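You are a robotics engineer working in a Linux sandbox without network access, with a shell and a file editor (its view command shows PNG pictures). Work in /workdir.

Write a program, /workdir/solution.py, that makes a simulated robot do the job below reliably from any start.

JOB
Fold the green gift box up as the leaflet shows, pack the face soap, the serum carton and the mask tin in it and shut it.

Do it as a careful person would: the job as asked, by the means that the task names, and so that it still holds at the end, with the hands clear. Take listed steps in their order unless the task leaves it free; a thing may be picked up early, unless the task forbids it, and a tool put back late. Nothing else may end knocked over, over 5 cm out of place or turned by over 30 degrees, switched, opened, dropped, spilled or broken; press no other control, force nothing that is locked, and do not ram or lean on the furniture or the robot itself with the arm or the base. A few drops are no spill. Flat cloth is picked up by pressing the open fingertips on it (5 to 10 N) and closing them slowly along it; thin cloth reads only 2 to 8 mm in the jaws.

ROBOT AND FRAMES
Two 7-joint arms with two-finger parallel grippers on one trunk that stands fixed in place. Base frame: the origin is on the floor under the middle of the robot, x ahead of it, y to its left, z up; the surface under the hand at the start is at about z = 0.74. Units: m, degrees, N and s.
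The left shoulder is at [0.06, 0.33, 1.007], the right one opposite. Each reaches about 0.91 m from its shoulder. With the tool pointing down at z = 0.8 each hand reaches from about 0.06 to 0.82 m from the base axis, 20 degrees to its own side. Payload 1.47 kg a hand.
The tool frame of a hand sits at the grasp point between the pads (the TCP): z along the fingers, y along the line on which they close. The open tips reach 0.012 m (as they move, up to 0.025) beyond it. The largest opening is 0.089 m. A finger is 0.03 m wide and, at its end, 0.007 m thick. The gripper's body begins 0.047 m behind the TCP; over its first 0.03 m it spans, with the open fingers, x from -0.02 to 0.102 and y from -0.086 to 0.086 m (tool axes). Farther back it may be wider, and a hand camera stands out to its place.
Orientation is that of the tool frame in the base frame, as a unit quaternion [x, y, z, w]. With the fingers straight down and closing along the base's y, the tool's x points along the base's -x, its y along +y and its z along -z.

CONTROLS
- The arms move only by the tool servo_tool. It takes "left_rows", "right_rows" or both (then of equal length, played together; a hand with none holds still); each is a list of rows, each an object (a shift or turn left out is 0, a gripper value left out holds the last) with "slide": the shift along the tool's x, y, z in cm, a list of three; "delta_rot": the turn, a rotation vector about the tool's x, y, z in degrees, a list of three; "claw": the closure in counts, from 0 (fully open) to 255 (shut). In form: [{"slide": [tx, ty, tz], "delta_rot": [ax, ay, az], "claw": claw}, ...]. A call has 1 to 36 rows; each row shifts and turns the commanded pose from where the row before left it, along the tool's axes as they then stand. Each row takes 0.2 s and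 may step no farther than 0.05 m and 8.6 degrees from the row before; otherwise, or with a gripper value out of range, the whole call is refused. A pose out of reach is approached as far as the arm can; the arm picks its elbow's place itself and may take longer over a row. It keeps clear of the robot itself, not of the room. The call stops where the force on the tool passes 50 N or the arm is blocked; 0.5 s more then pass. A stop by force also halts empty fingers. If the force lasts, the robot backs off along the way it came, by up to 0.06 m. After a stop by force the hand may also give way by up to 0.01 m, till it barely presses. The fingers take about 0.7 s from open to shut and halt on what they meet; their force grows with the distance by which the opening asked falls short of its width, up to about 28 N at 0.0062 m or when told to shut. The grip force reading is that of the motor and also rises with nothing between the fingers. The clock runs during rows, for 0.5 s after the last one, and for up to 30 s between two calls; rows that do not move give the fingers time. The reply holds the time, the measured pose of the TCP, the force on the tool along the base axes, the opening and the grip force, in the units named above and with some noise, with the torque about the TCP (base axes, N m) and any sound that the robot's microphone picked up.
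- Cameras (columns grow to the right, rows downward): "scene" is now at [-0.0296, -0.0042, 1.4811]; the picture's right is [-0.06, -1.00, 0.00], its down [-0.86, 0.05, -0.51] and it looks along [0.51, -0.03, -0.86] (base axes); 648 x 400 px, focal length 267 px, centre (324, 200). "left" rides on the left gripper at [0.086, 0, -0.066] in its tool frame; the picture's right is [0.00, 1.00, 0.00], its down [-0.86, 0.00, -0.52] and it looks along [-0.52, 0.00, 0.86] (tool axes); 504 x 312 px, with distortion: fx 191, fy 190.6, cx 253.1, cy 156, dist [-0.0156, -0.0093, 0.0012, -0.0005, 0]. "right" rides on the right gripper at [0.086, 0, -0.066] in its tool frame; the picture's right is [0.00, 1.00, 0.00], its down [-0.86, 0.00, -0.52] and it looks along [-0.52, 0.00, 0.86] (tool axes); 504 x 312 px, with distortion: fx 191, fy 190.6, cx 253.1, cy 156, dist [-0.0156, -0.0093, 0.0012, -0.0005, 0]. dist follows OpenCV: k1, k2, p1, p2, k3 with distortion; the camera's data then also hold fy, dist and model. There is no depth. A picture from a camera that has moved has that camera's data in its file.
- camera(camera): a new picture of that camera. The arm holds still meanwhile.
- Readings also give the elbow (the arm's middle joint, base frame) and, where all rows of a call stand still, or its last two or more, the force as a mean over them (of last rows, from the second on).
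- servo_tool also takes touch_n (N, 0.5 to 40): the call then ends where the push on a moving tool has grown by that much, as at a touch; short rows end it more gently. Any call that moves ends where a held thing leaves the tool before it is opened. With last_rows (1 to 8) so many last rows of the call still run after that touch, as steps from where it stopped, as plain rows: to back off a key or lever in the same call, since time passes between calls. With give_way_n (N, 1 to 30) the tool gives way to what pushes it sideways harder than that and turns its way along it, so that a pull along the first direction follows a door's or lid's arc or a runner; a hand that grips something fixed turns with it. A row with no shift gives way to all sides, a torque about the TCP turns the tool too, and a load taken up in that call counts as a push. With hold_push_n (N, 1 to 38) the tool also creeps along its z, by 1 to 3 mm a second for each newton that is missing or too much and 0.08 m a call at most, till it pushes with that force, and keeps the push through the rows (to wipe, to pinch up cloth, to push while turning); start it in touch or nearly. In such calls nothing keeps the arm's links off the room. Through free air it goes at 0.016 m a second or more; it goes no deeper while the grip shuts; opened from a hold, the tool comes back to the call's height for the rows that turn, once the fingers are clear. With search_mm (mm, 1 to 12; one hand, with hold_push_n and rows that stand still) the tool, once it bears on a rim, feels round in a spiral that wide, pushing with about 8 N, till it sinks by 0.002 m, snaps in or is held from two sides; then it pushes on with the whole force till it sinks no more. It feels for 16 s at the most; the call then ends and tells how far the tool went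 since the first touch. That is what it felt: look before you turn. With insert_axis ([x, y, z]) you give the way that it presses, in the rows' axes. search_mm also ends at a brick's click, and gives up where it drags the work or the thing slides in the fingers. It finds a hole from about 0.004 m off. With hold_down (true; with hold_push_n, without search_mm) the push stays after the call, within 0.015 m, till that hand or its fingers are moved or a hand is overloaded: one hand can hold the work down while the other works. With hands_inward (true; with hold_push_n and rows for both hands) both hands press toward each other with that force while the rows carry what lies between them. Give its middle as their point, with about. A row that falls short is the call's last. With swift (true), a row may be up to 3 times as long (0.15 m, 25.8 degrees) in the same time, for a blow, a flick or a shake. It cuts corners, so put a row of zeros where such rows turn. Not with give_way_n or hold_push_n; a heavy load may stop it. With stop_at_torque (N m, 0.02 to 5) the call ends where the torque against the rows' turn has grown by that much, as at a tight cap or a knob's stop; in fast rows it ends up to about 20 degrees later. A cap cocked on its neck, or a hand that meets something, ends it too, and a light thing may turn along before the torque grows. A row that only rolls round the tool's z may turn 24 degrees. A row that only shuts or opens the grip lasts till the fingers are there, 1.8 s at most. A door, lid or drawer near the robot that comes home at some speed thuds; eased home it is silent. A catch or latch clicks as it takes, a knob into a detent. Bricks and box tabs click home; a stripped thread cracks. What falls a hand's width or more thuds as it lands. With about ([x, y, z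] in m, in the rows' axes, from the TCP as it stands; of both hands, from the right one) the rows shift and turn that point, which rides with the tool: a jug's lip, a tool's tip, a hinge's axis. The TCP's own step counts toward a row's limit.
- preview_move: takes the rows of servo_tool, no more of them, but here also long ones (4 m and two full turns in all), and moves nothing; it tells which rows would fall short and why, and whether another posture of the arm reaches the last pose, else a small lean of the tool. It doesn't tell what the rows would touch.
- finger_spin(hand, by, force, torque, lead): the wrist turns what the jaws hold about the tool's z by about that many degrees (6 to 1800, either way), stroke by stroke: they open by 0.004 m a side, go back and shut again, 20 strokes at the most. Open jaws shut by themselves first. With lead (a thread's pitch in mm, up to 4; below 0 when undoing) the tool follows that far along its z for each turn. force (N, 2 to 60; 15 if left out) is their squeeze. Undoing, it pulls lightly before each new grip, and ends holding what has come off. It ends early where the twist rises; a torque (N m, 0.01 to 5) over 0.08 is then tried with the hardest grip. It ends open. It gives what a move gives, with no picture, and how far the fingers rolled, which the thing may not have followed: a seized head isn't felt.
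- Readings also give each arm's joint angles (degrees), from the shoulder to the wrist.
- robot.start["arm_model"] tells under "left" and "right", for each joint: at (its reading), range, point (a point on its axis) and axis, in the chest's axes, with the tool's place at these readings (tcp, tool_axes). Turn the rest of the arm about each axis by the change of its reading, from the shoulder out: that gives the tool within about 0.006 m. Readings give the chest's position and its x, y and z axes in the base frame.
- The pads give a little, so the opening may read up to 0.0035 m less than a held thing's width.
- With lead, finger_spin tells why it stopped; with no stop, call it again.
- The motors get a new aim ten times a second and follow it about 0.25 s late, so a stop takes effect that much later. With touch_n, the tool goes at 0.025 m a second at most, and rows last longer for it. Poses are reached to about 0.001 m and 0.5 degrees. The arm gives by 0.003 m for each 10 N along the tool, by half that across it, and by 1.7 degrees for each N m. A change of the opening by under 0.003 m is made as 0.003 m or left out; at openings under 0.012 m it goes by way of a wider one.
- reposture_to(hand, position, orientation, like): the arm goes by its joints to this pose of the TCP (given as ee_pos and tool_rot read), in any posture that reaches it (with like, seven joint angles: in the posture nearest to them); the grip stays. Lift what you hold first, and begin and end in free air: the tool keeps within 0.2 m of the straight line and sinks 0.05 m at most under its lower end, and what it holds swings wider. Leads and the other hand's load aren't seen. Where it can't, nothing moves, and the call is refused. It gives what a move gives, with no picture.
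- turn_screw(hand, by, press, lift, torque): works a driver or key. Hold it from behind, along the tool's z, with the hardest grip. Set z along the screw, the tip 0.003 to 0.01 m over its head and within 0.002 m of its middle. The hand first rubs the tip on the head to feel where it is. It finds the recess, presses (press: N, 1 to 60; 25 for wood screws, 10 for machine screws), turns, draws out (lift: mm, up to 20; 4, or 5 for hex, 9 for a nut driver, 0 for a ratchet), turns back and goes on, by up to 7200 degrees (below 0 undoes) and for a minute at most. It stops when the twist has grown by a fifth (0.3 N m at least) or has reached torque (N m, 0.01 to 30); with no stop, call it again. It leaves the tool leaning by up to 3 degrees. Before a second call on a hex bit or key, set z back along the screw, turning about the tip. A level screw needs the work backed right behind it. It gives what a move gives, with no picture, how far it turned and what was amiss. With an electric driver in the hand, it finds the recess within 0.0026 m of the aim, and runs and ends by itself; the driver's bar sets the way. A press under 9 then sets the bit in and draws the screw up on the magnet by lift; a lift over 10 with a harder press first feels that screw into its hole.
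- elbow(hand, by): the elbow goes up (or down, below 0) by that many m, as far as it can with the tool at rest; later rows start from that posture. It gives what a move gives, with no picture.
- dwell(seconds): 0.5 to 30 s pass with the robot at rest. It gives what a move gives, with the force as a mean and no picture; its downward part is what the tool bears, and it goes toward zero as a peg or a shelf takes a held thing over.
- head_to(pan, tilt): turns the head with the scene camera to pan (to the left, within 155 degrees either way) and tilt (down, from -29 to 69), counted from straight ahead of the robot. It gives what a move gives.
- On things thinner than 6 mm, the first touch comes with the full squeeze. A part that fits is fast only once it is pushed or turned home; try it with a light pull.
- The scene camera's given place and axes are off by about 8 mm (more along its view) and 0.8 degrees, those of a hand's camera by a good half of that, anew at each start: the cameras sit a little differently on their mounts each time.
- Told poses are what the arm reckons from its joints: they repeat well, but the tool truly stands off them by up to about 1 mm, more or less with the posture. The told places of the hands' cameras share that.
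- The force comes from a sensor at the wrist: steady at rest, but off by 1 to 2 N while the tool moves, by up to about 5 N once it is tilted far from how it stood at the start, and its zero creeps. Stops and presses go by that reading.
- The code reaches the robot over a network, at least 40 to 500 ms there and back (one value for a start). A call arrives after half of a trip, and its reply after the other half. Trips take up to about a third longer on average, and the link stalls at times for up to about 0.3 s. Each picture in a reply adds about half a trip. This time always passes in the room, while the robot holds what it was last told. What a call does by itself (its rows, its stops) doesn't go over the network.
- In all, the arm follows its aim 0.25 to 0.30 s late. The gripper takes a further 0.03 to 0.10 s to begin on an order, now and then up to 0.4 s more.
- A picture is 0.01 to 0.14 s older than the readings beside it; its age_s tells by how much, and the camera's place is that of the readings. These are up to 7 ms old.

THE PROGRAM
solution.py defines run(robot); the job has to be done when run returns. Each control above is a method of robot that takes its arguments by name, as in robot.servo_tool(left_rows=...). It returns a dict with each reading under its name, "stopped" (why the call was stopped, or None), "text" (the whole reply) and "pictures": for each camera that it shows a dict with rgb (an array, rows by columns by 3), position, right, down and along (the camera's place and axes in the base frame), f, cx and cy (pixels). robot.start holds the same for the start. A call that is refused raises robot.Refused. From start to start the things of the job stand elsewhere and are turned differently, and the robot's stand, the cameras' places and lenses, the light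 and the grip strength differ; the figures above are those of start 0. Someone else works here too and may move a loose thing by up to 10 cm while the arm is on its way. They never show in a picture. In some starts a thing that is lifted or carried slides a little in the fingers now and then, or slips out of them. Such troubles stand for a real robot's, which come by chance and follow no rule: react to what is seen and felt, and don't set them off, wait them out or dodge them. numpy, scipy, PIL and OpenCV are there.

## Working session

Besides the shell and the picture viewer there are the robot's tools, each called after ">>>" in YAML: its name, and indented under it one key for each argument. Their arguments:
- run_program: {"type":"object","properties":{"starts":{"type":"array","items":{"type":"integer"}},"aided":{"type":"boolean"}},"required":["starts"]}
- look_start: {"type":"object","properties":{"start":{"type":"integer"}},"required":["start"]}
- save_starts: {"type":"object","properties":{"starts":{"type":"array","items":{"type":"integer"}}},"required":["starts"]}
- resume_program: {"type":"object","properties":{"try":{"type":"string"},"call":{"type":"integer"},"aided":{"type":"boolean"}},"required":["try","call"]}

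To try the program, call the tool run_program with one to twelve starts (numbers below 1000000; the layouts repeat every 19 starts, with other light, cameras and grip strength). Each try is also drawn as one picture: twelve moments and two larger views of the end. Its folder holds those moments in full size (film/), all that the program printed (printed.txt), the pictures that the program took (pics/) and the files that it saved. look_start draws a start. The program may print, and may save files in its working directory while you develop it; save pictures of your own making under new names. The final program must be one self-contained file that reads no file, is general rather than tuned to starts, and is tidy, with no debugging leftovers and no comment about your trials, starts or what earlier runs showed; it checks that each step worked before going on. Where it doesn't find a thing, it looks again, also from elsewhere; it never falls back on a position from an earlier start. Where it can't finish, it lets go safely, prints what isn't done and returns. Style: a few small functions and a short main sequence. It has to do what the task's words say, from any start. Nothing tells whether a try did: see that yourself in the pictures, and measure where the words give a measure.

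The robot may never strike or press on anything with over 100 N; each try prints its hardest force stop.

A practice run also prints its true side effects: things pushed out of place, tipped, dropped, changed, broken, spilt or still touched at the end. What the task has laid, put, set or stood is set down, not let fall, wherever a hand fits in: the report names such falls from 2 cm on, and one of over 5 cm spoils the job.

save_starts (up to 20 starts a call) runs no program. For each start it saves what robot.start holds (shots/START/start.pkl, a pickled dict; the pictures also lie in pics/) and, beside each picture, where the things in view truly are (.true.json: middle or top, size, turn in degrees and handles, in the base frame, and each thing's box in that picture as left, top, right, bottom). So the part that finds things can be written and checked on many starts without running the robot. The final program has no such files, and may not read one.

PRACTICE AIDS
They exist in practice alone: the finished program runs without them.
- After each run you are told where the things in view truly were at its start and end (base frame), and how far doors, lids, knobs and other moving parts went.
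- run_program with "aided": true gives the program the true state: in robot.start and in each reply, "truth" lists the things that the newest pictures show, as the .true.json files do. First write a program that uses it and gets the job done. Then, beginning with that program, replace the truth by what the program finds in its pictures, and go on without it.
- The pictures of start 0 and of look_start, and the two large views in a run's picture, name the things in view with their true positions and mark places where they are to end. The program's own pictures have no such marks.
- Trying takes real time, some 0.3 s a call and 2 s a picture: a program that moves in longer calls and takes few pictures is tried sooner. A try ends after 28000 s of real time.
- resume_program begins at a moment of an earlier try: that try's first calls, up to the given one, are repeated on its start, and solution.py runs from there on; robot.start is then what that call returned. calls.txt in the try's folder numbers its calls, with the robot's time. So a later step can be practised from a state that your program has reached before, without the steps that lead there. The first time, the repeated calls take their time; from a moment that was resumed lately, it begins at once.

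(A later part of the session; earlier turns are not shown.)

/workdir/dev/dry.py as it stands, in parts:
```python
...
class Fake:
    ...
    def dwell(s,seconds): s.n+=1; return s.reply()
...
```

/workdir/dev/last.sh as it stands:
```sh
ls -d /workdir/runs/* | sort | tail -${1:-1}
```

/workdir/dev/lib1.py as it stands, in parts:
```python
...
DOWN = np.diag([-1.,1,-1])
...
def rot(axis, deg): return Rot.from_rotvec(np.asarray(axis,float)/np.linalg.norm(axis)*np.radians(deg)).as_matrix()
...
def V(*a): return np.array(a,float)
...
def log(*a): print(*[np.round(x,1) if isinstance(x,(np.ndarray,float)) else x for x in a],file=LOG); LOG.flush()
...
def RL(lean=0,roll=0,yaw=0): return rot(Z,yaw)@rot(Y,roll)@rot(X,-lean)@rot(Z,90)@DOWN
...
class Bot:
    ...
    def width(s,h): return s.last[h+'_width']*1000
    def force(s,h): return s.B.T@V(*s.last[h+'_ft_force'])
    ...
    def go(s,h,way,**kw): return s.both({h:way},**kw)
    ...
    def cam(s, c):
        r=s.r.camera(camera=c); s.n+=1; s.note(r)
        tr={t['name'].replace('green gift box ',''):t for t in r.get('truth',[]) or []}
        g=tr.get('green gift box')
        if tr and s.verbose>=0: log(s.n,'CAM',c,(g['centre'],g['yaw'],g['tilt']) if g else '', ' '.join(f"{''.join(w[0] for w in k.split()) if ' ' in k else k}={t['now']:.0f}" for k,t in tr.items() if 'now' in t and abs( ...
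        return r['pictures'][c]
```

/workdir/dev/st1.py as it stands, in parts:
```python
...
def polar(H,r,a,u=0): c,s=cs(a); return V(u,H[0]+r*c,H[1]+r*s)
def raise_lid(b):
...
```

```bash
cd /workdir; ls dev; cat dev/lib1.py
```

```text
boxposes.npy
dry.py
e1.py
e10.py
e11.py
e12.py
e13.py
e14.py
e15.py
e16.py
e17.py
e18.py
e19.py
e2.py
e20.py
e21.py
e22.py
e3.py
e4.py
e5.py
e6.py
e7.py
e8.py
e9.py
geo.py
kin.py
last.sh
lay.py
leaf.json
leaf.py
lib0.py
lib1.py
mk.sh
model.py
mont.py
ortho.py
show.sh
st.py
st1.py
st1_ok034.py
import numpy as np
from scipy.spatial.transform import Rotation as Rot
np.set_printoptions(suppress=True)
DOWN = np.diag([-1.,1,-1])
X,Y,Z = np.eye(3)
HANDS=('left','right')
def rot(axis, deg): return Rot.from_rotvec(np.asarray(axis,float)/np.linalg.norm(axis)*np.radians(deg)).as_matrix()
def cs(a): return np.cos(np.radians(a)),np.sin(np.radians(a))
def V(*a): return np.array(a,float)
LOG=open('log.txt','w')
def log(*a): print(*[np.round(x,1) if isinstance(x,(np.ndarray,float)) else x for x in a],file=LOG); LOG.flush()
KEYS=('time','left_','right_','chest','head','left joints','right joints','stops so far')
def tiplen(w): return np.interp(w,[0,7.1,19.6,44.4,67,88.7],[24.5,25,25.4,23.6,19.3,12.3])
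def RL(lean=0,roll=0,yaw=0): return rot(Z,yaw)@rot(Y,roll)@rot(X,-lean)@rot(Z,90)@DOWN
def RR(lean=0,roll=0,yaw=0): return rot(Z,yaw)@rot(Y,roll)@rot(X,lean)@rot(Z,-90)@DOWN
class Bot:
    """waypoints are (tip mm, R, opening mm) in the box frame"""
    def __init__(s, robot):
        s.r=robot; s.last=robot.start; s.n=0; s.T={}; s.note(robot.start)
        s.c=np.zeros(3); s.B=np.eye(3); s.verbose=1
        s.cmd={h:s.measured(h) for h in HANDS}; s.w={h:s.width(h) for h in HANDS}
    def note(s,r):
        for t in r.get('truth',[]) or []: s.T[t['name'].replace('green gift box ','')]=t
    def frame(s,x,y,yaw): s.c=V(x*1000,y*1000,740); s.B=rot(Z,yaw)
    def measured(s,h): return V(*s.last[h+'_ee_pos'])*1000, Rot.from_quat(s.last[h+'_tool_rot']).as_matrix()
    def width(s,h): return s.last[h+'_width']*1000
    def force(s,h): return s.B.T@V(*s.last[h+'_ft_force'])
    def local(s,p,R,w): return s.B.T@(p+R[:,2]*tiplen(w)-s.c), s.B.T@R, w
    def at(s,h): return s.local(*s.measured(h),s.width(h))
    def aim(s,h): return s.local(*s.cmd[h],s.w[h])
    def tip(s,h): return s.at(h)[0]
    def steps(s,h,way,step,ang):
        t,R,w=s.aim(h); out=[]
        for t1,R1,w1 in way:
            t1=V(*t1); rv=Rot.from_matrix(R.T@R1).as_rotvec()
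            n=int(np.ceil(max(1,np.linalg.norm(t1-t)/step,np.degrees(np.linalg.norm(rv))/ang)-1e-6))
            for k in np.arange(1,n+1)/n:
                Q=s.B@R@Rot.from_rotvec(rv*k).as_matrix()
                out.append((s.c+s.B@(t+(t1-t)*k)-Q[:,2]*tiplen(w+(w1-w)*k),Q,w1))
            t,R,w=t1,R1,w1
        return out
    def go(s,h,way,**kw): return s.both({h:way},**kw)
    def both(s,ways,step=35,ang=8,**kw):
        todo={h:s.steps(h,w,step,ang) for h,w in ways.items()}
        n=max(map(len,todo.values()))
        for h in todo: todo[h]+=todo[h][-1:]*(n-len(todo[h]))
        i=0
        while i<n:
            rows={}
            for h in todo:
                p,R=s.cmd[h]; rows[h+'_rows']=[]
                for q,Q,w in todo[h][i:i+36]:
                    d=R.T@(q-p); d*=min(1,49.5/max(np.linalg.norm(d),1e-9))
                    rv=Rot.from_matrix(R.T@Q).as_rotvec(degrees=True); rv*=min(1,8.55/max(np.linalg.norm(rv),1e-9))
                    row={'slide':(d/10).tolist(),'delta_rot':rv.tolist()}
                    if abs(w-s.w[h])>0.5: row['claw']=int(np.clip(round(255*(1-w/88.7)),0,255)); s.w[h]=w
                    rows[h+'_rows'].append(row); p=p+R@d; R=R@Rot.from_rotvec(rv,degrees=True).as_matrix()
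                s.cmd[h]=(p,R)
            idle={h:s.aim(h) for h in HANDS if h not in todo}
            s.last=s.r.servo_tool(**rows,**kw)
            extra=s.after(list(todo))
            if 'held thing left' in extra:
                i+=int(extra.split('stopped in row ')[1].split()[0])-1
                for h in todo: s.w[h]=s.width(h)+(1 if abs(s.width(h)-s.w[h])>3 else s.w[h]-s.width(h))
                for h in idle: todo[h]=s.steps(h,[idle[h]],99,99)*n
                continue
            if s.last['stopped'] or 'out of reach' in extra: return False
            i+=36
        return True
    def after(s,hands):
        s.n+=1
        extra=' | '.join(l for l in s.last['text'].split('\n') if not l.startswith(KEYS))
        for h in HANDS:
            F=s.force(h); e=s.B.T@(s.measured(h)[0]-s.cmd[h][0])
            if s.verbose>=1 and (h in hands or (s.verbose>1 and np.linalg.norm(F)>4)):
                log(s.n if h in hands else '   ',h[0].upper(),s.tip(h),'e',e,'F',F,'w',s.width(h),[int(v) for v in s.last[h+'_joint angles']] if s.verbose>2 else '')
            if s.last['stopped'] or (h+' hand out of reach') in extra: s.cmd[h]=s.measured(h)
            elif np.linalg.norm(F)<2 and np.linalg.norm(e)>6: s.cmd[h]=s.measured(h); log('   RESYNC',h,e)
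        if extra: log('   ',s.n,extra[:200])
        return extra
    def nudge(s,h,d,n=3,**kw):
        t,R,w=s.aim(h); return s.go(h,[(t+d,R,w)]*n,**kw)
    def cam(s, c):
        r=s.r.camera(camera=c); s.n+=1; s.note(r)
        tr={t['name'].replace('green gift box ',''):t for t in r.get('truth',[]) or []}
        g=tr.get('green gift box')
        if tr and s.verbose>=0: log(s.n,'CAM',c,(g['centre'],g['yaw'],g['tilt']) if g else '', ' '.join(f"{''.join(w[0] for w in k.split()) if ' ' in k else k}={t['now']:.0f}" for k,t in tr.items() if 'now' in t and abs(t['now'])>0.5))
        return r['pictures'][c]
```

```bash
cd /workdir; cat dev/st1.py; cat dev/e18.py dev/e21.py dev/e22.py; cat dev/mk.sh dev/show.sh
```

```text
DRY=globals().get('DRY',False)
def give(R,F): return R@(V(0.68,0.68,0.3)*(R.T@V(*F)))
def rebox(b,cam='scene'):
    if DRY and b.n: return
    b.T.pop('green gift box',None)
    b.cam(cam); T=b.T
    if 'green gift box' in T:
        g=T['green gift box']
        ax=[np.array(T[n]['axis'])*s for n,s in (('back wall',1),('front wall',-1),('lid',1)) if n in T]
        yaw=np.degrees(np.arctan2(*np.mean(ax,0)[1::-1])) if ax else g['yaw']
        b.frame(*g['centre'][:2],np.clip(yaw,g['yaw']-.5,g['yaw']+.5))
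def hold(b,h,u,v,R,w=0,push=(0,0,-30),via=()):
    low=3+15.5*abs(R[2,0])+(w/2+5)*abs(R[2,1])
    b.go(h,list(via)+[((u,v,100),R,w)]+[((u,v,low+5),R,w)]*3)
    zero=b.force(h)
    b.go(h,[(V(u,v,low)+give(R,(0,0,push[2]*0.8*(not DRY))),R,w)]*3,step=6)
    b.held=(h,low,zero)
    lean_on(b,push)
def lean_on(b,push):
    h,low,zero=b.held
    for _ in range(3):
        miss=V(*push)+b.force(h)-zero
        if DRY or np.abs(miss).max()<2.5: break
        b.nudge(h,give(b.aim(h)[1],miss))
def unhold(b,z=100,then=()):
    h,low,zero=b.held
    (u,v,_),_,_=b.at(h); _,R,w=b.aim(h)
    b.go(h,[((u,v,low),R,w),((u,v,low+4),R,w),((u,v,z),R,w)]+list(then))
def lift(b,h,edge,out,L,R,path,push=18,via=()):
    """edge: (u,v) of the flap's free edge, out: unit (u,v) pointing away from the hinge"""
    out=V(*out,0); H=V(*edge,0)-out*L
    def corner(Q): return Q[:,0]*np.sign(Q[:,0]@out)*15.5+Z*5*abs(Q[2,1])
    def F(s,z,Q=R): return H+out*s+Z*z+corner(Q),Q,0
    def at():
        t,Q,_=b.at(h); p=t-corner(Q)-H; return V(p@out,p[2])
    b.go(h,list(via)+[F(L+8,80)]+[F(L+8,5)]*3)
    zero=b.force(h); z=0.0
    for _ in range(4):
        z-=1.5; b.go(h,[F(L+8,z)]*3)
        up=(b.force(h)-zero)[2]
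        if DRY or up>1: break
    z+=(up-2.5)*0.3
    c=push*0.7
    b.go(h,[F(L+8,z)]+[F(L-c,z)]*3,step=4)
    for _ in range(3):
        miss=push-(b.force(h)-zero)@out
        if DRY or miss<2: break
        c+=0.8*miss; b.go(h,[F(L-c,z)]*3,step=4)
    d=0 if DRY else at()[0]-L; H=H+out*d; c+=d
    log('  engaged',at(),'d',d,'c',c,'z',z)
    def arc(a,k,low=0): return F(L*cs(a)[0]-c*k,z+L*cs(a)[1]-low)
    b.go(h,[arc(a,k) for a,k in ((4,1),(8,1),(13,1),(18,1),(24,0.9),(30,0.8),(35,0.7))])
    log('  lifted',at(),b.force(h)-zero)
    b.go(h,[arc(25,0.5),arc(15,0),F(L+3,6),F(L+3,1.5)],step=8)
    if b.verbose: b.cam('scene')
    m=L*cs(10)[1]-1.5+z
    b.go(h,[arc(10,1,m)]*2+[arc(a,k,m) for a,k in ((15,1),(20,1),(26,0.9),(32,0.8),(38,0.6),(45,0.4))],step=6)
    log('  lifted',at(),b.force(h)-zero)
    return F,at
ARC=[(4,1),(8,1),(13,1),(18,1),(24,0.9),(30,0.7),(36,0.5)]
def side(b,h,s,v,via=()):
    F,at=lift(b,h,(147.5*s,v),(s,0),51,rot(Y,-4*s)@DOWN,ARC,via=via)
    Qe=rot(X,-25*np.sign(v))@DOWN; Q=rot(Y,20*s)@Qe
    Qm=rot(Y,8*s)@rot(X,-12*np.sign(v))@DOWN
    b.go(h,[F(20,35,Qm),F(0,37,Q),F(-15,34,Q)],step=8)
    b.go(h,[F(-30,30,Qe),F(-40,17,Qe),F(-44,8,Qe),F(-44,8,Qe),F(-30,34,Qe),F(-10,40,Qe),F(-30,30,Qe)]+[F(-44,8,Qe)]*2,step=12); log(at(),b.force(h))
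    b.r.dwell(seconds=4); b.n+=1
    b.go(h,[F(-38,35,Qe),F(-10,55,Q),F(20,70,Q),F(20,110,Q)],step=20)
    rebox(b)
def ear(b,h,su,sv,via=()):
    def P(a,d,z,roll=0): return (su*(96.5-a),sv*(83.2+d),z),rot(Y,-roll*su)@rot(X,-25*sv)@DOWN,0
    b.go(h,list(via)+[P(-68,45,100,16),P(-68,45,14,16)])
    b.go(h,[P(-20,48,14,6),P(0,45,14),P(25,32,14),P(42,5,14),P(46,-20,14),P(42,-33,14),P(32,-37,14),P(32,-37,14)],step=15)
    b.r.dwell(seconds=1.5); b.n+=1
    b.cam('scene')
    b.go(h,[P(46,-25,14),P(44,0,14),P(42,25,14),P(42,35,90)],step=25)
    rebox(b)
def raise_front(b,via=()):
    F,at=lift(b,'right',(0,-195),(0,-1),57,RR(-4),ARC,via=via)
    way=[F(30,35,RR(5)),F(15,38,RR(15))]
    way+=[((0,v,z),rot(X,l)@DOWN,0) for v,z,l in ((-112,62,30),(-97,76,30),(-72,80,28),(-55,70,22),(-47,54,15),(-47,42,15),(-50,33,15))]
    b.go('right',way,step=15)
    b.cam('right')
    b.go('right',[((0,v,z),rot(X,l)@DOWN,0) for v,z,l in ((-45,55,15),(-50,85,25),(-90,115,35),(-170,110,45))],step=20)
    rebox(b)
def jaw(C,w,lean,u=-35):
    c,s=cs(lean); return V(u,C[0]-w/2*c,C[1]-w/2*s),rot(X,lean)@DOWN,w
def twice(way): return [p for p in way for _ in (0,1)]
def roll_front(b):
    b.go('right',[jaw((-150,100),50,50),jaw((-135,66),50,50)])
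    b.go('right',[jaw(C,50,l) for C,l in (((-116,72),50),((-100,77),50),((-83,78),50),((-68,76),50),((-56,70),50),((-53,60),45),((-51,51),41))],step=10)
    b.cam('right')
    way=[]
    for w in (46.5,43,39.5,36,32.5,29,25.5,22,18.5):
        l=np.interp(w,[18,22.4,28.5,37.3,47.4],[0,10,20,30,40]); c,s=cs(l)
        way+=[jaw((-88.5+w*c,18+w*s),w,l)]*2
    b.go('right',way)
    b.cam('right')
    Q=DOWN; u=-35
    b.go('right',[((u,-83,16),Q,0)]*6); b.cam('right')
    P=rot(Z,40)@rot(Y,35)@RL(0)
    unhold(b,then=[((50,20,130),P,0),((45,-81,100),P,0),((45,-81,68),P,0)])
    b.go('right',[((u,-82.5,16),Q,13)]*3); b.cam('right')
    b.go('left',[((45,-81,47),P,0)]*3,step=5); b.cam('right')
    for w in (0,13,0):
        b.go('right',[((u,-82.5,16),Q,w)]*3); b.cam('right')
        b.nudge('left',V(0,0,-2))
    b.go('left',[((45,-81,100),P,0)]); b.cam('right')
    b.go('right',[((u,-83,16),Q,30)]*3+[((u,-83.2,100),Q,30)])
    rebox(b)
def flap(b,h,edge,out,L,R,top,hold_s=0,via=(),away=0,roll=10):
    """R: upright hand with its narrow side to the flap; away: lean about the push direction"""
    o=V(*out,0); ax=np.cross(Z,o)
    F,at=lift(b,h,edge,out,L,rot(ax,-4)@R,ARC,via=via)
    def Q(roll,k=1): return rot(ax,roll)@rot(X,away*k)@R
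    r=0.78*L
    def A(a): c,s=cs(a); return F(r*c+1.5*s,1.5+r*s-1.5*c,Q(roll))
    b.go(h,[F(0.45*L,0.63*L,Q(4,0.3)),F(0,0.73*L,Q(roll))],step=8)
    b.go(h,[A(a) for a in np.linspace(105,top,5)]+[A(top)]*2,step=10); log('  over',at(),b.force(h))
    if hold_s: b.r.dwell(seconds=hold_s); b.n+=1
    b.cam('scene')
    b.go(h,[A(top-25),F(0,L+6,Q(roll)),F(10,L+50,Q(roll))],step=20)
    rebox(b)
def polar(H,r,a,u=0): c,s=cs(a); return V(u,H[0]+r*c,H[1]+r*s)
def raise_lid(b):
    H=(86.6,1.5)
    b.go('left',[((0,301,110),DOWN,40),((0,301,18),DOWN,40)]+[((0,301,18),DOWN,0)]*4); log('tuck w',b.width('left'))
    def G(a,w=0,r=215): return polar(H,r,a+4.4),rot(X,0.8*a)@DOWN,w
    b.go('left',[G(a) for a in (8,16,24,32,40,48,50,50,50,50,50,40,32,26)]); b.cam('scene')
    b.go('left',[G(26,30)]*3+[G(42,30)]); b.cam('scene')
    def P(p,lean): R=RL(lean); return p-R[:,0]*15.5,R,0
    b.go('left',[((0,370,170),RL(20),0),P(V(0,345,30),45)])
    b.go('left',[P(polar(H,204,a),np.interp(a,[45,90],[45,25])) for a in range(8,91,8)]+[P(V(0,65,200),25)]); b.cam('scene'); log(b.force('left'))
    b.go('left',[P(V(0,45,195),25)]); b.r.dwell(seconds=3); b.n+=1; b.cam('scene'); log(b.force('left'))
    b.go('left',[P(polar(H,200,a),25) for a in (90,75,60,45)]+[P(V(0,290,170),25)]); b.cam('scene')
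def shut(b):
    H=(86.6,1.5); K=(86.6,52.4)
    def P(p,lean): R=rot(X,-lean)@DOWN; return p+R[:,1]*5,R,0
    b.go('left',[P(V(0,300,170),60),P(polar(H,190,38),60)])
    b.go('left',[P(polar(H,190,a),np.interp(a,[50,90],[60,40])) for a in range(46,91,11)]); b.cam('scene')
    def L(e): return P(polar(K,np.interp(e,[20,90],[140,135]),180-e)+V(0,1.5*cs(e)[1],1.5*cs(e)[0]),np.interp(e,[20,90],[20,40]))
    for es in ((80,70,60),(50,40)):
        b.go('left',[L(e) for e in es],step=15); b.cam('scene'); log(b.force('left'))
    Q=rot(X,50)@DOWN
    unhold(b,z=70,then=[((0,-110,70),Q,0)])
    b.go('left',[L(30),L(24),L(19)],step=10); b.cam('scene'); log(b.force('left'))
    b.go('right',[((0,-74,67),Q,0)],step=10); b.cam('scene'); log(b.force('right'))
    b.go('left',[L(15),L(11)],step=5); b.cam('scene'); log(b.force('left'))
    b.go('right',[((0,-130,90),Q,0)])
    b.go('left',[L(6),L(0)],step=5); b.cam('scene'); log(b.force('left'))
    b.nudge('left',V(0,0,-4)); b.cam('scene'); log(b.force('left'))
    b.r.dwell(seconds=10); b.n+=1
    b.nudge('left',V(0,0,60)); b.cam('scene')
    b.go('left',[((0,250,200),DOWN,0)]); b.r.dwell(seconds=10); b.cam('scene')
def run(robot):
    b = Bot(robot); rebox(b); b.verbose=0
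    hold(b,'left',10,10,RL(35),push=(-8,0,-33),via=[((10,20,200),DOWN,0),((10,20,150),RL(35),0)])
    side(b,'right',-1,-25,via=[((-150,-200,150),DOWN,0)])
    b.go('right',[((-100,-250,150),DOWN,0)])
    unhold(b,then=[((100,200,150),DOWN,0)])
    rebox(b)
    hold(b,'right',-15,-10,RR(35),push=(8,0,-33),via=[((0,-150,150),RR(20),0)])
    side(b,'left',1,25)
    b.go('left',[((130,130,120),DOWN,0)])
    unhold(b,z=20)
    hold(b,'right',0,-50,RR(35),push=(0,0,-15))
    ear(b,'left',1,1)
    ear(b,'left',-1,1,via=[])
    b.go('left',[((0,200,130),RL(20),0)])
    unhold(b,then=[((0,-150,130),RR(20),0)])
    hold(b,'left',0,55,RL(35),push=(0,-4,-30))
    ear(b,'right',1,-1,via=[])
    ear(b,'right',-1,-1,via=[])
    b.verbose=1
    raise_front(b,via=[((0,-200,120),RR(10),0)])
    roll_front(b)
def run(robot):
    b = Bot(robot); rebox(b,'right'); b.verbose=0
    b.go('left',[((45,100,150),RL(20),0)])
    b.go('right',[((-35,-233,16),DOWN,0)],step=15)
    b.go('right',[((-35,-233,16),DOWN,30)]*3+[((-35,-233,100),DOWN,30),((-35,-233,120),DOWN,0)])
    b.c=b.c-b.B[:,1]*150
    rebox(b)
    hold(b,'left',10,255,RL(35),push=(-8,0,-33))
    flap(b,'right',(-136,215),(-1,0),44,DOWN,150,via=[((-150,0,130),DOWN,0)],away=20)
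    b.go('right',[((-100,-50,150),DOWN,0)])
    unhold(b,then=[((100,300,150),DOWN,0)])
    rebox(b)
    hold(b,'right',-25,205,rot(X,35)@DOWN,push=(8,0,-33),via=[((0,100,150),rot(X,20)@DOWN,0)])
    flap(b,'left',(136,255),(1,0),44,DOWN,150,away=-20)
    lean_on(b,(0,8,-33))
    flap(b,'left',(15,346),(0,1),45,RL(0),165,hold_s=2,roll=22,via=[((100,370,110),DOWN,0),((40,380,110),RL(0),0)])
    b.go('left',[((0,400,120),RL(10),0)])
    unhold(b,then=[((0,0,150),RR(20),0)])
    rebox(b)
def run(robot):
    b = Bot(robot); rebox(b); b.verbose=0
    if DRY: b.c=b.c-b.B[:,1]*150; b.go('left',[((0,400,120),DOWN,0)]); b.go('right',[((0,0,150),RR(20),0)])
    hold(b,'right',0,0,RR(35),push=(0,0,-20))
    raise_lid(b)
    unhold(b)
    rebox(b)
    Q=rot(X,35)@DOWN
    b.go('right',[((0,-84,110),Q,0),((0,-81,62),Q,0)]+[((0,-81,51),Q,0)]*3,step=10); b.held=('right',58,np.zeros(3)); log(b.tip('right'),b.force('right'))
    shut(b)
cd /workdir/dev; cat lib1.py st1.py $1.py > ../solution.py; shift; [ -n "$1" ] && python3 dry.py /workdir/solution.py "$@"
D=$(/workdir/dev/last.sh); sed 's/  */ /g; s/\[ /[/g; s/ \]/]/g; s/\. / /g; s/\.\]/]/g' $D/log.txt | cut -c1-${1:-200}; tail -5 $D/printed.txt | cut -c1-300
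```

>>> resume_program:
  try: "038_start0"
  call: 170
  aided: true

```text
start 0: the program ran to its end; ended at 419 s after 46 calls; force stops 0; side effects: none; picture: runs/039_start0/film.png
truly, at the start (base frame, m): green gift box middle [0.404, 0.169, 0.741], turned 0.0 degrees; face soap middle [0.313, -0.203, 0.754], turned -78.0 degrees; green gift box inside top [0.404, 0.171, 0.743], turned 0.0 degrees; serum carton middle [0.398, -0.194, 0.755], turned -89.0 degrees; mask tin middle [0.482, -0.184, 0.754], turned -84.0 degrees; gift box leaflet middle [0.73, 0.128, 0.873], turned -95.0 degrees; green gift box right side middle [0.526, 0.168, 0.741], turned to 0.0 degrees (shut 90.0, open 0.0); green gift box right back ear middle [0.527, 0.28, 0.741], turned to 0.0 degrees (shut 90.0, open 0.0); green gift box right front ear middle [0.525, 0.056, 0.741], turned to -0.0 degrees (shut 90.0, open 0.0); green gift box back wall middle [0.405, 0.281, 0.741], turned to -0.0 degrees (shut 90.0, open 0.0); white goods tray middle [0.398, -0.194, 0.745], turned -84.0 degrees; green gift box right lid wing middle [0.518, 0.391, 0.741], turned to 0.0 degrees (shut 90.0, open 0.0); green gift box front wall middle [0.403, 0.057, 0.741], turned to -0.0 degrees (shut 90.0, open 0.0); green gift box lid middle [0.406, 0.388, 0.741], turned to 0.0 degrees (shut 90.0, open 0.0); green gift box wall top middle [0.403, 0.028, 0.741], turned to -0.0 degrees (shut 90.0, open 0.0); towel middle [0.622, -0.438, 0.761], its own corners [[0.533, -0.406, 0.743], [0.656, -0.481, 0.743], [0.767, -0.458, 0.743], [0.54, -0.37, 0.743]], 26% lying open
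truly, at the end (base frame, m): green gift box middle [0.409, 0.022, 0.741], turned 0.0 degrees; face soap middle [0.313, -0.203, 0.754], turned -78.0 degrees; green gift box inside top [0.409, 0.024, 0.743], turned 0.0 degrees; serum carton middle [0.398, -0.194, 0.755], turned -89.0 degrees; mask tin middle [0.482, -0.184, 0.754], turned -84.0 degrees; green gift box wall top middle [0.409, -0.061, 0.793], turned to 79.8 degrees (shut 90.0, open 0.0); green gift box front wall middle [0.409, -0.065, 0.767], turned to 89.5 degrees (shut 90.0, open 0.0); green gift box inner wall middle [0.409, -0.058, 0.769], turned to 99.3 degrees (shut 90.0, open 0.0); white goods tray middle [0.398, -0.194, 0.745], turned -84.0 degrees; green gift box lid flap middle [0.407, 0.315, 0.8], turned to 91.2 degrees (shut 90.0, open 0.0); green gift box left side middle [0.311, 0.022, 0.767], turned to 88.8 degrees (shut 90.0, open 0.0); green gift box right side middle [0.506, 0.023, 0.767], turned to 88.8 degrees (shut 90.0, open 0.0); green gift box lid middle [0.407, 0.239, 0.765], turned to -0.7 degrees (shut 90.0, open 0.0); green gift box left lid wing middle [0.311, 0.239, 0.785], turned to 77.6 degrees (shut 90.0, open 0.0); green gift box right lid wing middle [0.504, 0.24, 0.785], turned to 75.9 degrees (shut 90.0, open 0.0); green gift box left back ear middle [0.34, 0.105, 0.768], turned to 89.8 degrees (shut 90.0, open 0.0)
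truly, parts that move: green gift box right side turns from 90 (shut) to 0 (open) degrees: 0 at the start, 0 to 88.9 on the way, 88.8 at the end; green gift box right back ear turns from 90 (shut) to 0 (open) degrees: 0 at the start, 0 to 87.5 on the way, 87.4 at the end; green gift box right front ear turns from 90 (shut) to 0 (open) degrees: -0 at the start, -0 to -0 on the way, -0 at the end; green gift box back wall turns from 90 (shut) to 0 (open) degrees: -0 at the start, -0.1 to 10.8 on the way, 10.8 at the end; green gift box right lid wing turns from 90 (shut) to 0 (open) degrees: 0 at the start, 0 to 144.3 on the way, 75.9 at the end; green gift box front wall turns from 90 (shut) to 0 (open) degrees: -0 at the start, -0 to 90.4 on the way, 89.5 at the end; green gift box lid turns from 90 (shut) to 0 (open) degrees: 0 at the start, -1.7 to 5 on the way, -0.7 at the end; green gift box wall top turns from 90 (shut) to 0 (open) degrees: -0 at the start, -0 to 81.8 on the way, 79.8 at the end
```

```bash
cd /workdir/dev; sh show.sh | sed 's/[lr][bf]e=[0-9]* *//g; s/\b\(wt\|iw\|fw\|ls\|rs\)=[0-9]* *//g'
```

```text
1 CAM scene ([0.407, 0.023, 0.742], 1.0, 0) lf=91 
tuck w 2.7
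8 CAM scene ([0.408, 0.022, 0.741], 1.0, 0) lf=84 lid=5 llw=78
10 CAM scene ([0.408, 0.022, 0.741], 1.0, 0) bw=8 lf=84 lid=-2
13 CAM scene ([0.408, 0.022, 0.741], 0.0, 0) bw=11 lid=-1
[-0.1 0.6 -0.2]
16 CAM scene ([0.408, 0.022, 0.741], 0.0, 0) bw=11 lid=-1
[-0.2 -0.6 0.2]
18 CAM scene ([0.408, 0.022, 0.741], 0.0, 0) lf=91 bw=11 lid=-1
20 CAM scene ([0.408, 0.022, 0.741], 0.0, 0) lf=91 bw=11 lid=-1
[0.1 -80 55.7] [-2.7 -1.1 12.4]
24 CAM scene ([0.408, 0.022, 0.741], 0.0, 0) bw=11 lid=-1
26 CAM scene ([0.409, 0.022, 0.741], 0.0, 0) bw=11 lid=-1
[0.3 -0.2 0.1]
28 CAM scene ([0.409, 0.022, 0.741], 0.0, 0) bw=11 lid=-1
[0 0.1 -0.3]
31 CAM scene ([0.409, 0.022, 0.741], 0.0, 0) bw=11 lid=-1
[-0.3 0.3 -0.2]
33 CAM scene ([0.409, 0.022, 0.741], 0.0, 0) bw=11 lid=-1
[0.8 0.7 -1.3]
35 CAM scene ([0.409, 0.022, 0.741], 0.0, 0) bw=11 lid=-1
[-0.3 0 -0.2]
38 CAM scene ([0.409, 0.022, 0.741], 0.0, 0) bw=11 lid=-1
[-0.5 0.1 -0.4]
40 CAM scene ([0.409, 0.022, 0.741], 0.0, 0) bw=11 lid=-1
[-0.6 0 -0.2]
43 CAM scene ([0.409, 0.022, 0.741], 0.0, 0) bw=11 lid=-1
45 CAM scene ([0.409, 0.022, 0.741], 0.0, 0) lf=91 lid=-1 llw=78 rlw=76
```

```bash
cd /workdir; ls runs/039_start0/pics | head -50; sed -n 165,190p runs/039_start0/calls.txt | cut -c1-200; cat dev/mont.py
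```

```text
212_scene.json
212_scene.png
213_scene.json
213_scene.png
220_scene.json
220_scene.png
222_scene.json
222_scene.png
225_scene.json
225_scene.png
228_scene.json
228_scene.png
230_scene.json
230_scene.png
232_scene.json
232_scene.png
236_scene.json
236_scene.png
238_scene.json
238_scene.png
240_scene.json
240_scene.png
243_scene.json
243_scene.png
245_scene.json
245_scene.png
247_scene.json
247_scene.png
250_scene.json
250_scene.png
252_scene.json
252_scene.png
255_scene.json
255_scene.png
258_scene.json
258_scene.png
165 320.1 s camera
166 322.1 s servo_tool
167 322.3 s camera
168 323.8 s servo_tool
169 327.9 s servo_tool
170 328.1 s camera
171 328.4 s camera
172 330.7 s servo_tool
173 332.4 s servo_tool
174 333.7 s servo_tool
175 335.1 s servo_tool
176 340.4 s servo_tool
177 344.2 s servo_tool
178 344.4 s camera
179 346.4 s servo_tool
180 346.6 s camera
181 351.0 s servo_tool
182 354.4 s servo_tool
183 354.6 s camera
184 355.6 s servo_tool
185 359.3 s dwell
186 359.5 s camera
187 362.3 s servo_tool
188 362.5 s camera
189 364.3 s servo_tool
190 364.5 s camera
import sys
from PIL import Image
# usage: mont.py out cols scale [rot] files...
out,cols,scale,rot=sys.argv[1],int(sys.argv[2]),float(sys.argv[3]),int(sys.argv[4])
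ims=[Image.open(f).convert('RGB') for f in sys.argv[5:]]
ims=[i.rotate(rot,expand=True).resize((int((i.width if rot%180==0 else i.height)*scale),int((i.height if rot%180==0 else i.width)*scale)),Image.LANCZOS) for i in ims]
w=max(i.width for i in ims);h=max(i.height for i in ims)
M=Image.new('RGB',(w*cols,h*((len(ims)+cols-1)//cols)))
for k,i in enumerate(ims): M.paste(i,(w*(k%cols),h*(k//cols)))
M.save(out)
```

```bash
cd /workdir; python3 - <<'E'
from PIL import Image
fs=['213','220','222','225']
M=Image.new('RGB',(1280,880))
for k,f in enumerate(fs):
    i=Image.open(f'runs/039_start0/pics/{f}_scene.png').convert('RGB').crop((100,80,420,300)).resize((640,440),Image.LANCZOS)
    M.paste(i,(640*(k%2),440*(k//2)))
M.save('/tmp/m.png')
E
```

```text
(no output)
```

View /tmp/m.png

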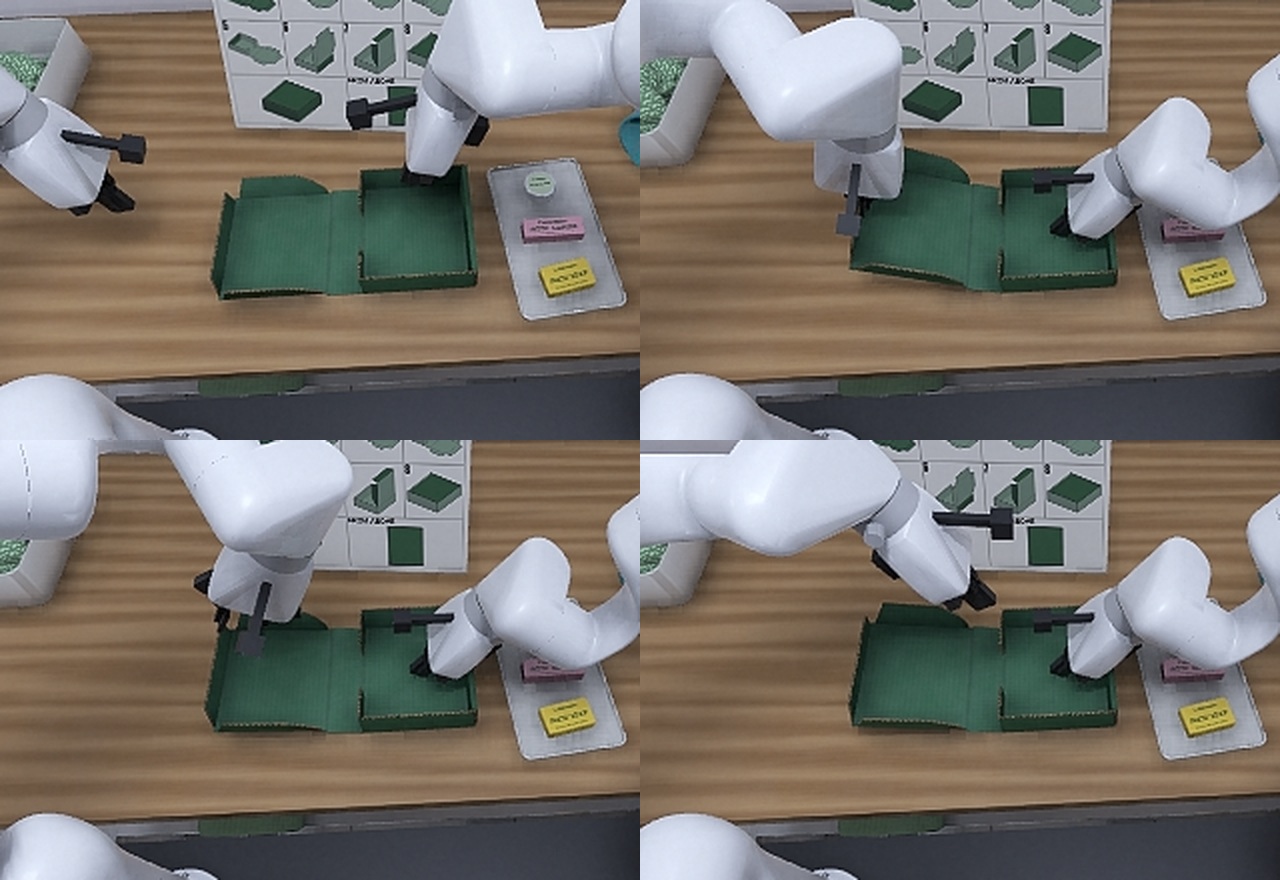

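```bash
cd /workdir/dev; python3 - <<'E'
import re
s=open('st1.py').read()
a=s.index('def raise_lid'); c=s.index('def shut')
s=s[:a]+'''def raise_lid(b):
    H=(86.6,1.5)
    b.go('left',[((0,301,110),DOWN,40),((0,301,18),DOWN,40)]+[((0,301,18),DOWN,0)]*4); log('tuck w',b.width('left'))
    def G(a,w=0,r=217): R=rot(X,0.8*a)@DOWN; return polar(H,r,a)-16.5*R[:,2],R,w
    b.go('left',[G(a) for a in (8,16,24,32,40,48,55,55)]); b.cam('right'); log(b.force('left'))
    b.r.dwell(seconds=1); b.n+=1
    b.go('left',[G(a) for a in (48,40,32,26)]); b.cam('right'); log(b.force('left'))
    b.go('left',[G(26,30)]*3+[G(42,30)]); b.cam('right')
    def P(p,lean): R=RL(lean); return p-R[:,0]*15.5,R,0
    b.go('left',[((0,370,190),RL(20),0),P(V(0,345,35),45)])
    b.go('left',[P(polar(H,204,a),np.interp(a,[45,90],[45,25])) for a in range(10,91,8)]+[P(V(0,65,200),25)]); b.cam('scene'); log(b.force('left'))
    b.go('left',[P(V(0,45,195),25)]); b.r.dwell(seconds=3); b.n+=1; b.cam('scene'); log(b.force('left'))
    b.go('left',[P(polar(H,200,a),25) for a in (90,75,60,45)]+[P(V(0,290,170),25)]); b.cam('scene')
'''+s[c:]
open('st1.py','w').write(s)
E
sh mk.sh e22 0
```

```text
0 Llink-Rlink 12 @36
```

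>>> resume_program:
  try: "038_start0"
  call: 170
  aided: true

```text
start 0: the program ran to its end; ended at 424 s after 49 calls; force stops 3, the hardest at 59 N; side effects: none; picture: runs/040_start0/film.png
truly, at the start (base frame, m): green gift box middle [0.404, 0.169, 0.741], turned 0.0 degrees; face soap middle [0.313, -0.203, 0.754], turned -78.0 degrees; green gift box inside top [0.404, 0.171, 0.743], turned 0.0 degrees; serum carton middle [0.398, -0.194, 0.755], turned -89.0 degrees; mask tin middle [0.482, -0.184, 0.754], turned -84.0 degrees; gift box leaflet middle [0.73, 0.128, 0.873], turned -95.0 degrees; green gift box right side middle [0.526, 0.168, 0.741], turned to 0.0 degrees (shut 90.0, open 0.0); green gift box right back ear middle [0.527, 0.28, 0.741], turned to 0.0 degrees (shut 90.0, open 0.0); green gift box right front ear middle [0.525, 0.056, 0.741], turned to -0.0 degrees (shut 90.0, open 0.0); green gift box back wall middle [0.405, 0.281, 0.741], turned to -0.0 degrees (shut 90.0, open 0.0); white goods tray middle [0.398, -0.194, 0.745], turned -84.0 degrees; green gift box right lid wing middle [0.518, 0.391, 0.741], turned to 0.0 degrees (shut 90.0, open 0.0); green gift box front wall middle [0.403, 0.057, 0.741], turned to -0.0 degrees (shut 90.0, open 0.0); green gift box lid middle [0.406, 0.388, 0.741], turned to 0.0 degrees (shut 90.0, open 0.0); green gift box wall top middle [0.403, 0.028, 0.741], turned to -0.0 degrees (shut 90.0, open 0.0); towel middle [0.622, -0.438, 0.761], its own corners [[0.533, -0.406, 0.743], [0.656, -0.481, 0.743], [0.767, -0.458, 0.743], [0.54, -0.37, 0.743]], 26% lying open
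truly, at the end (base frame, m): green gift box middle [0.42, -0.066, 0.741], turned 3.0 degrees; face soap middle [0.313, -0.236, 0.754], turned -82.0 degrees; green gift box inside top [0.419, -0.064, 0.743], turned 3.0 degrees; serum carton middle [0.398, -0.232, 0.755], turned -92.0 degrees; mask tin middle [0.483, -0.227, 0.754], turned -87.0 degrees; green gift box wall top middle [0.423, -0.149, 0.793], turned to 79.3 degrees (shut 90.0, open 0.0); green gift box inner wall middle [0.423, -0.145, 0.769], turned to 99.7 degrees (shut 90.0, open 0.0); green gift box front wall middle [0.424, -0.153, 0.767], turned to 89.6 degrees (shut 90.0, open 0.0); green gift box left front ear middle [0.356, -0.152, 0.768], turned to 89.9 degrees (shut 90.0, open 0.0); green gift box left side middle [0.322, -0.07, 0.767], turned to 88.6 degrees (shut 90.0, open 0.0); green gift box right side middle [0.517, -0.061, 0.767], turned to 88.6 degrees (shut 90.0, open 0.0); white goods tray middle [0.398, -0.235, 0.745], turned -87.0 degrees; green gift box lid flap middle [0.411, 0.109, 0.937], turned to 80.5 degrees (shut 90.0, open 0.0); green gift box left back ear middle [0.347, 0.014, 0.768], turned to 90.1 degrees (shut 90.0, open 0.0); green gift box right back ear middle [0.484, 0.022, 0.768], turned to 87.7 degrees (shut 90.0, open 0.0); green gift box back wall middle [0.415, 0.039, 0.76], turned to 44.9 degrees (shut 90.0, open 0.0)
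truly, parts that move: green gift box right side turns from 90 (shut) to 0 (open) degrees: 0 at the start, 0 to 88.9 on the way, 88.6 at the end; green gift box right back ear turns from 90 (shut) to 0 (open) degrees: 0 at the start, 0 to 99.7 on the way, 87.7 at the end; green gift box right front ear turns from 90 (shut) to 0 (open) degrees: -0 at the start, -0 to -0 on the way, -0 at the end; green gift box back wall turns from 90 (shut) to 0 (open) degrees: -0 at the start, -0.1 to 90.8 on the way, 44.9 at the end; green gift box right lid wing turns from 90 (shut) to 0 (open) degrees: 0 at the start, 0 to 76 on the way, 73.3 at the end; green gift box front wall turns from 90 (shut) to 0 (open) degrees: -0 at the start, -0 to 89.6 on the way, 89.6 at the end; green gift box lid turns from 90 (shut) to 0 (open) degrees: 0 at the start, -1 to 41 on the way, 19.8 at the end; green gift box wall top turns from 90 (shut) to 0 (open) degrees: -0 at the start, -0 to 80 on the way, 79.3 at the end
```

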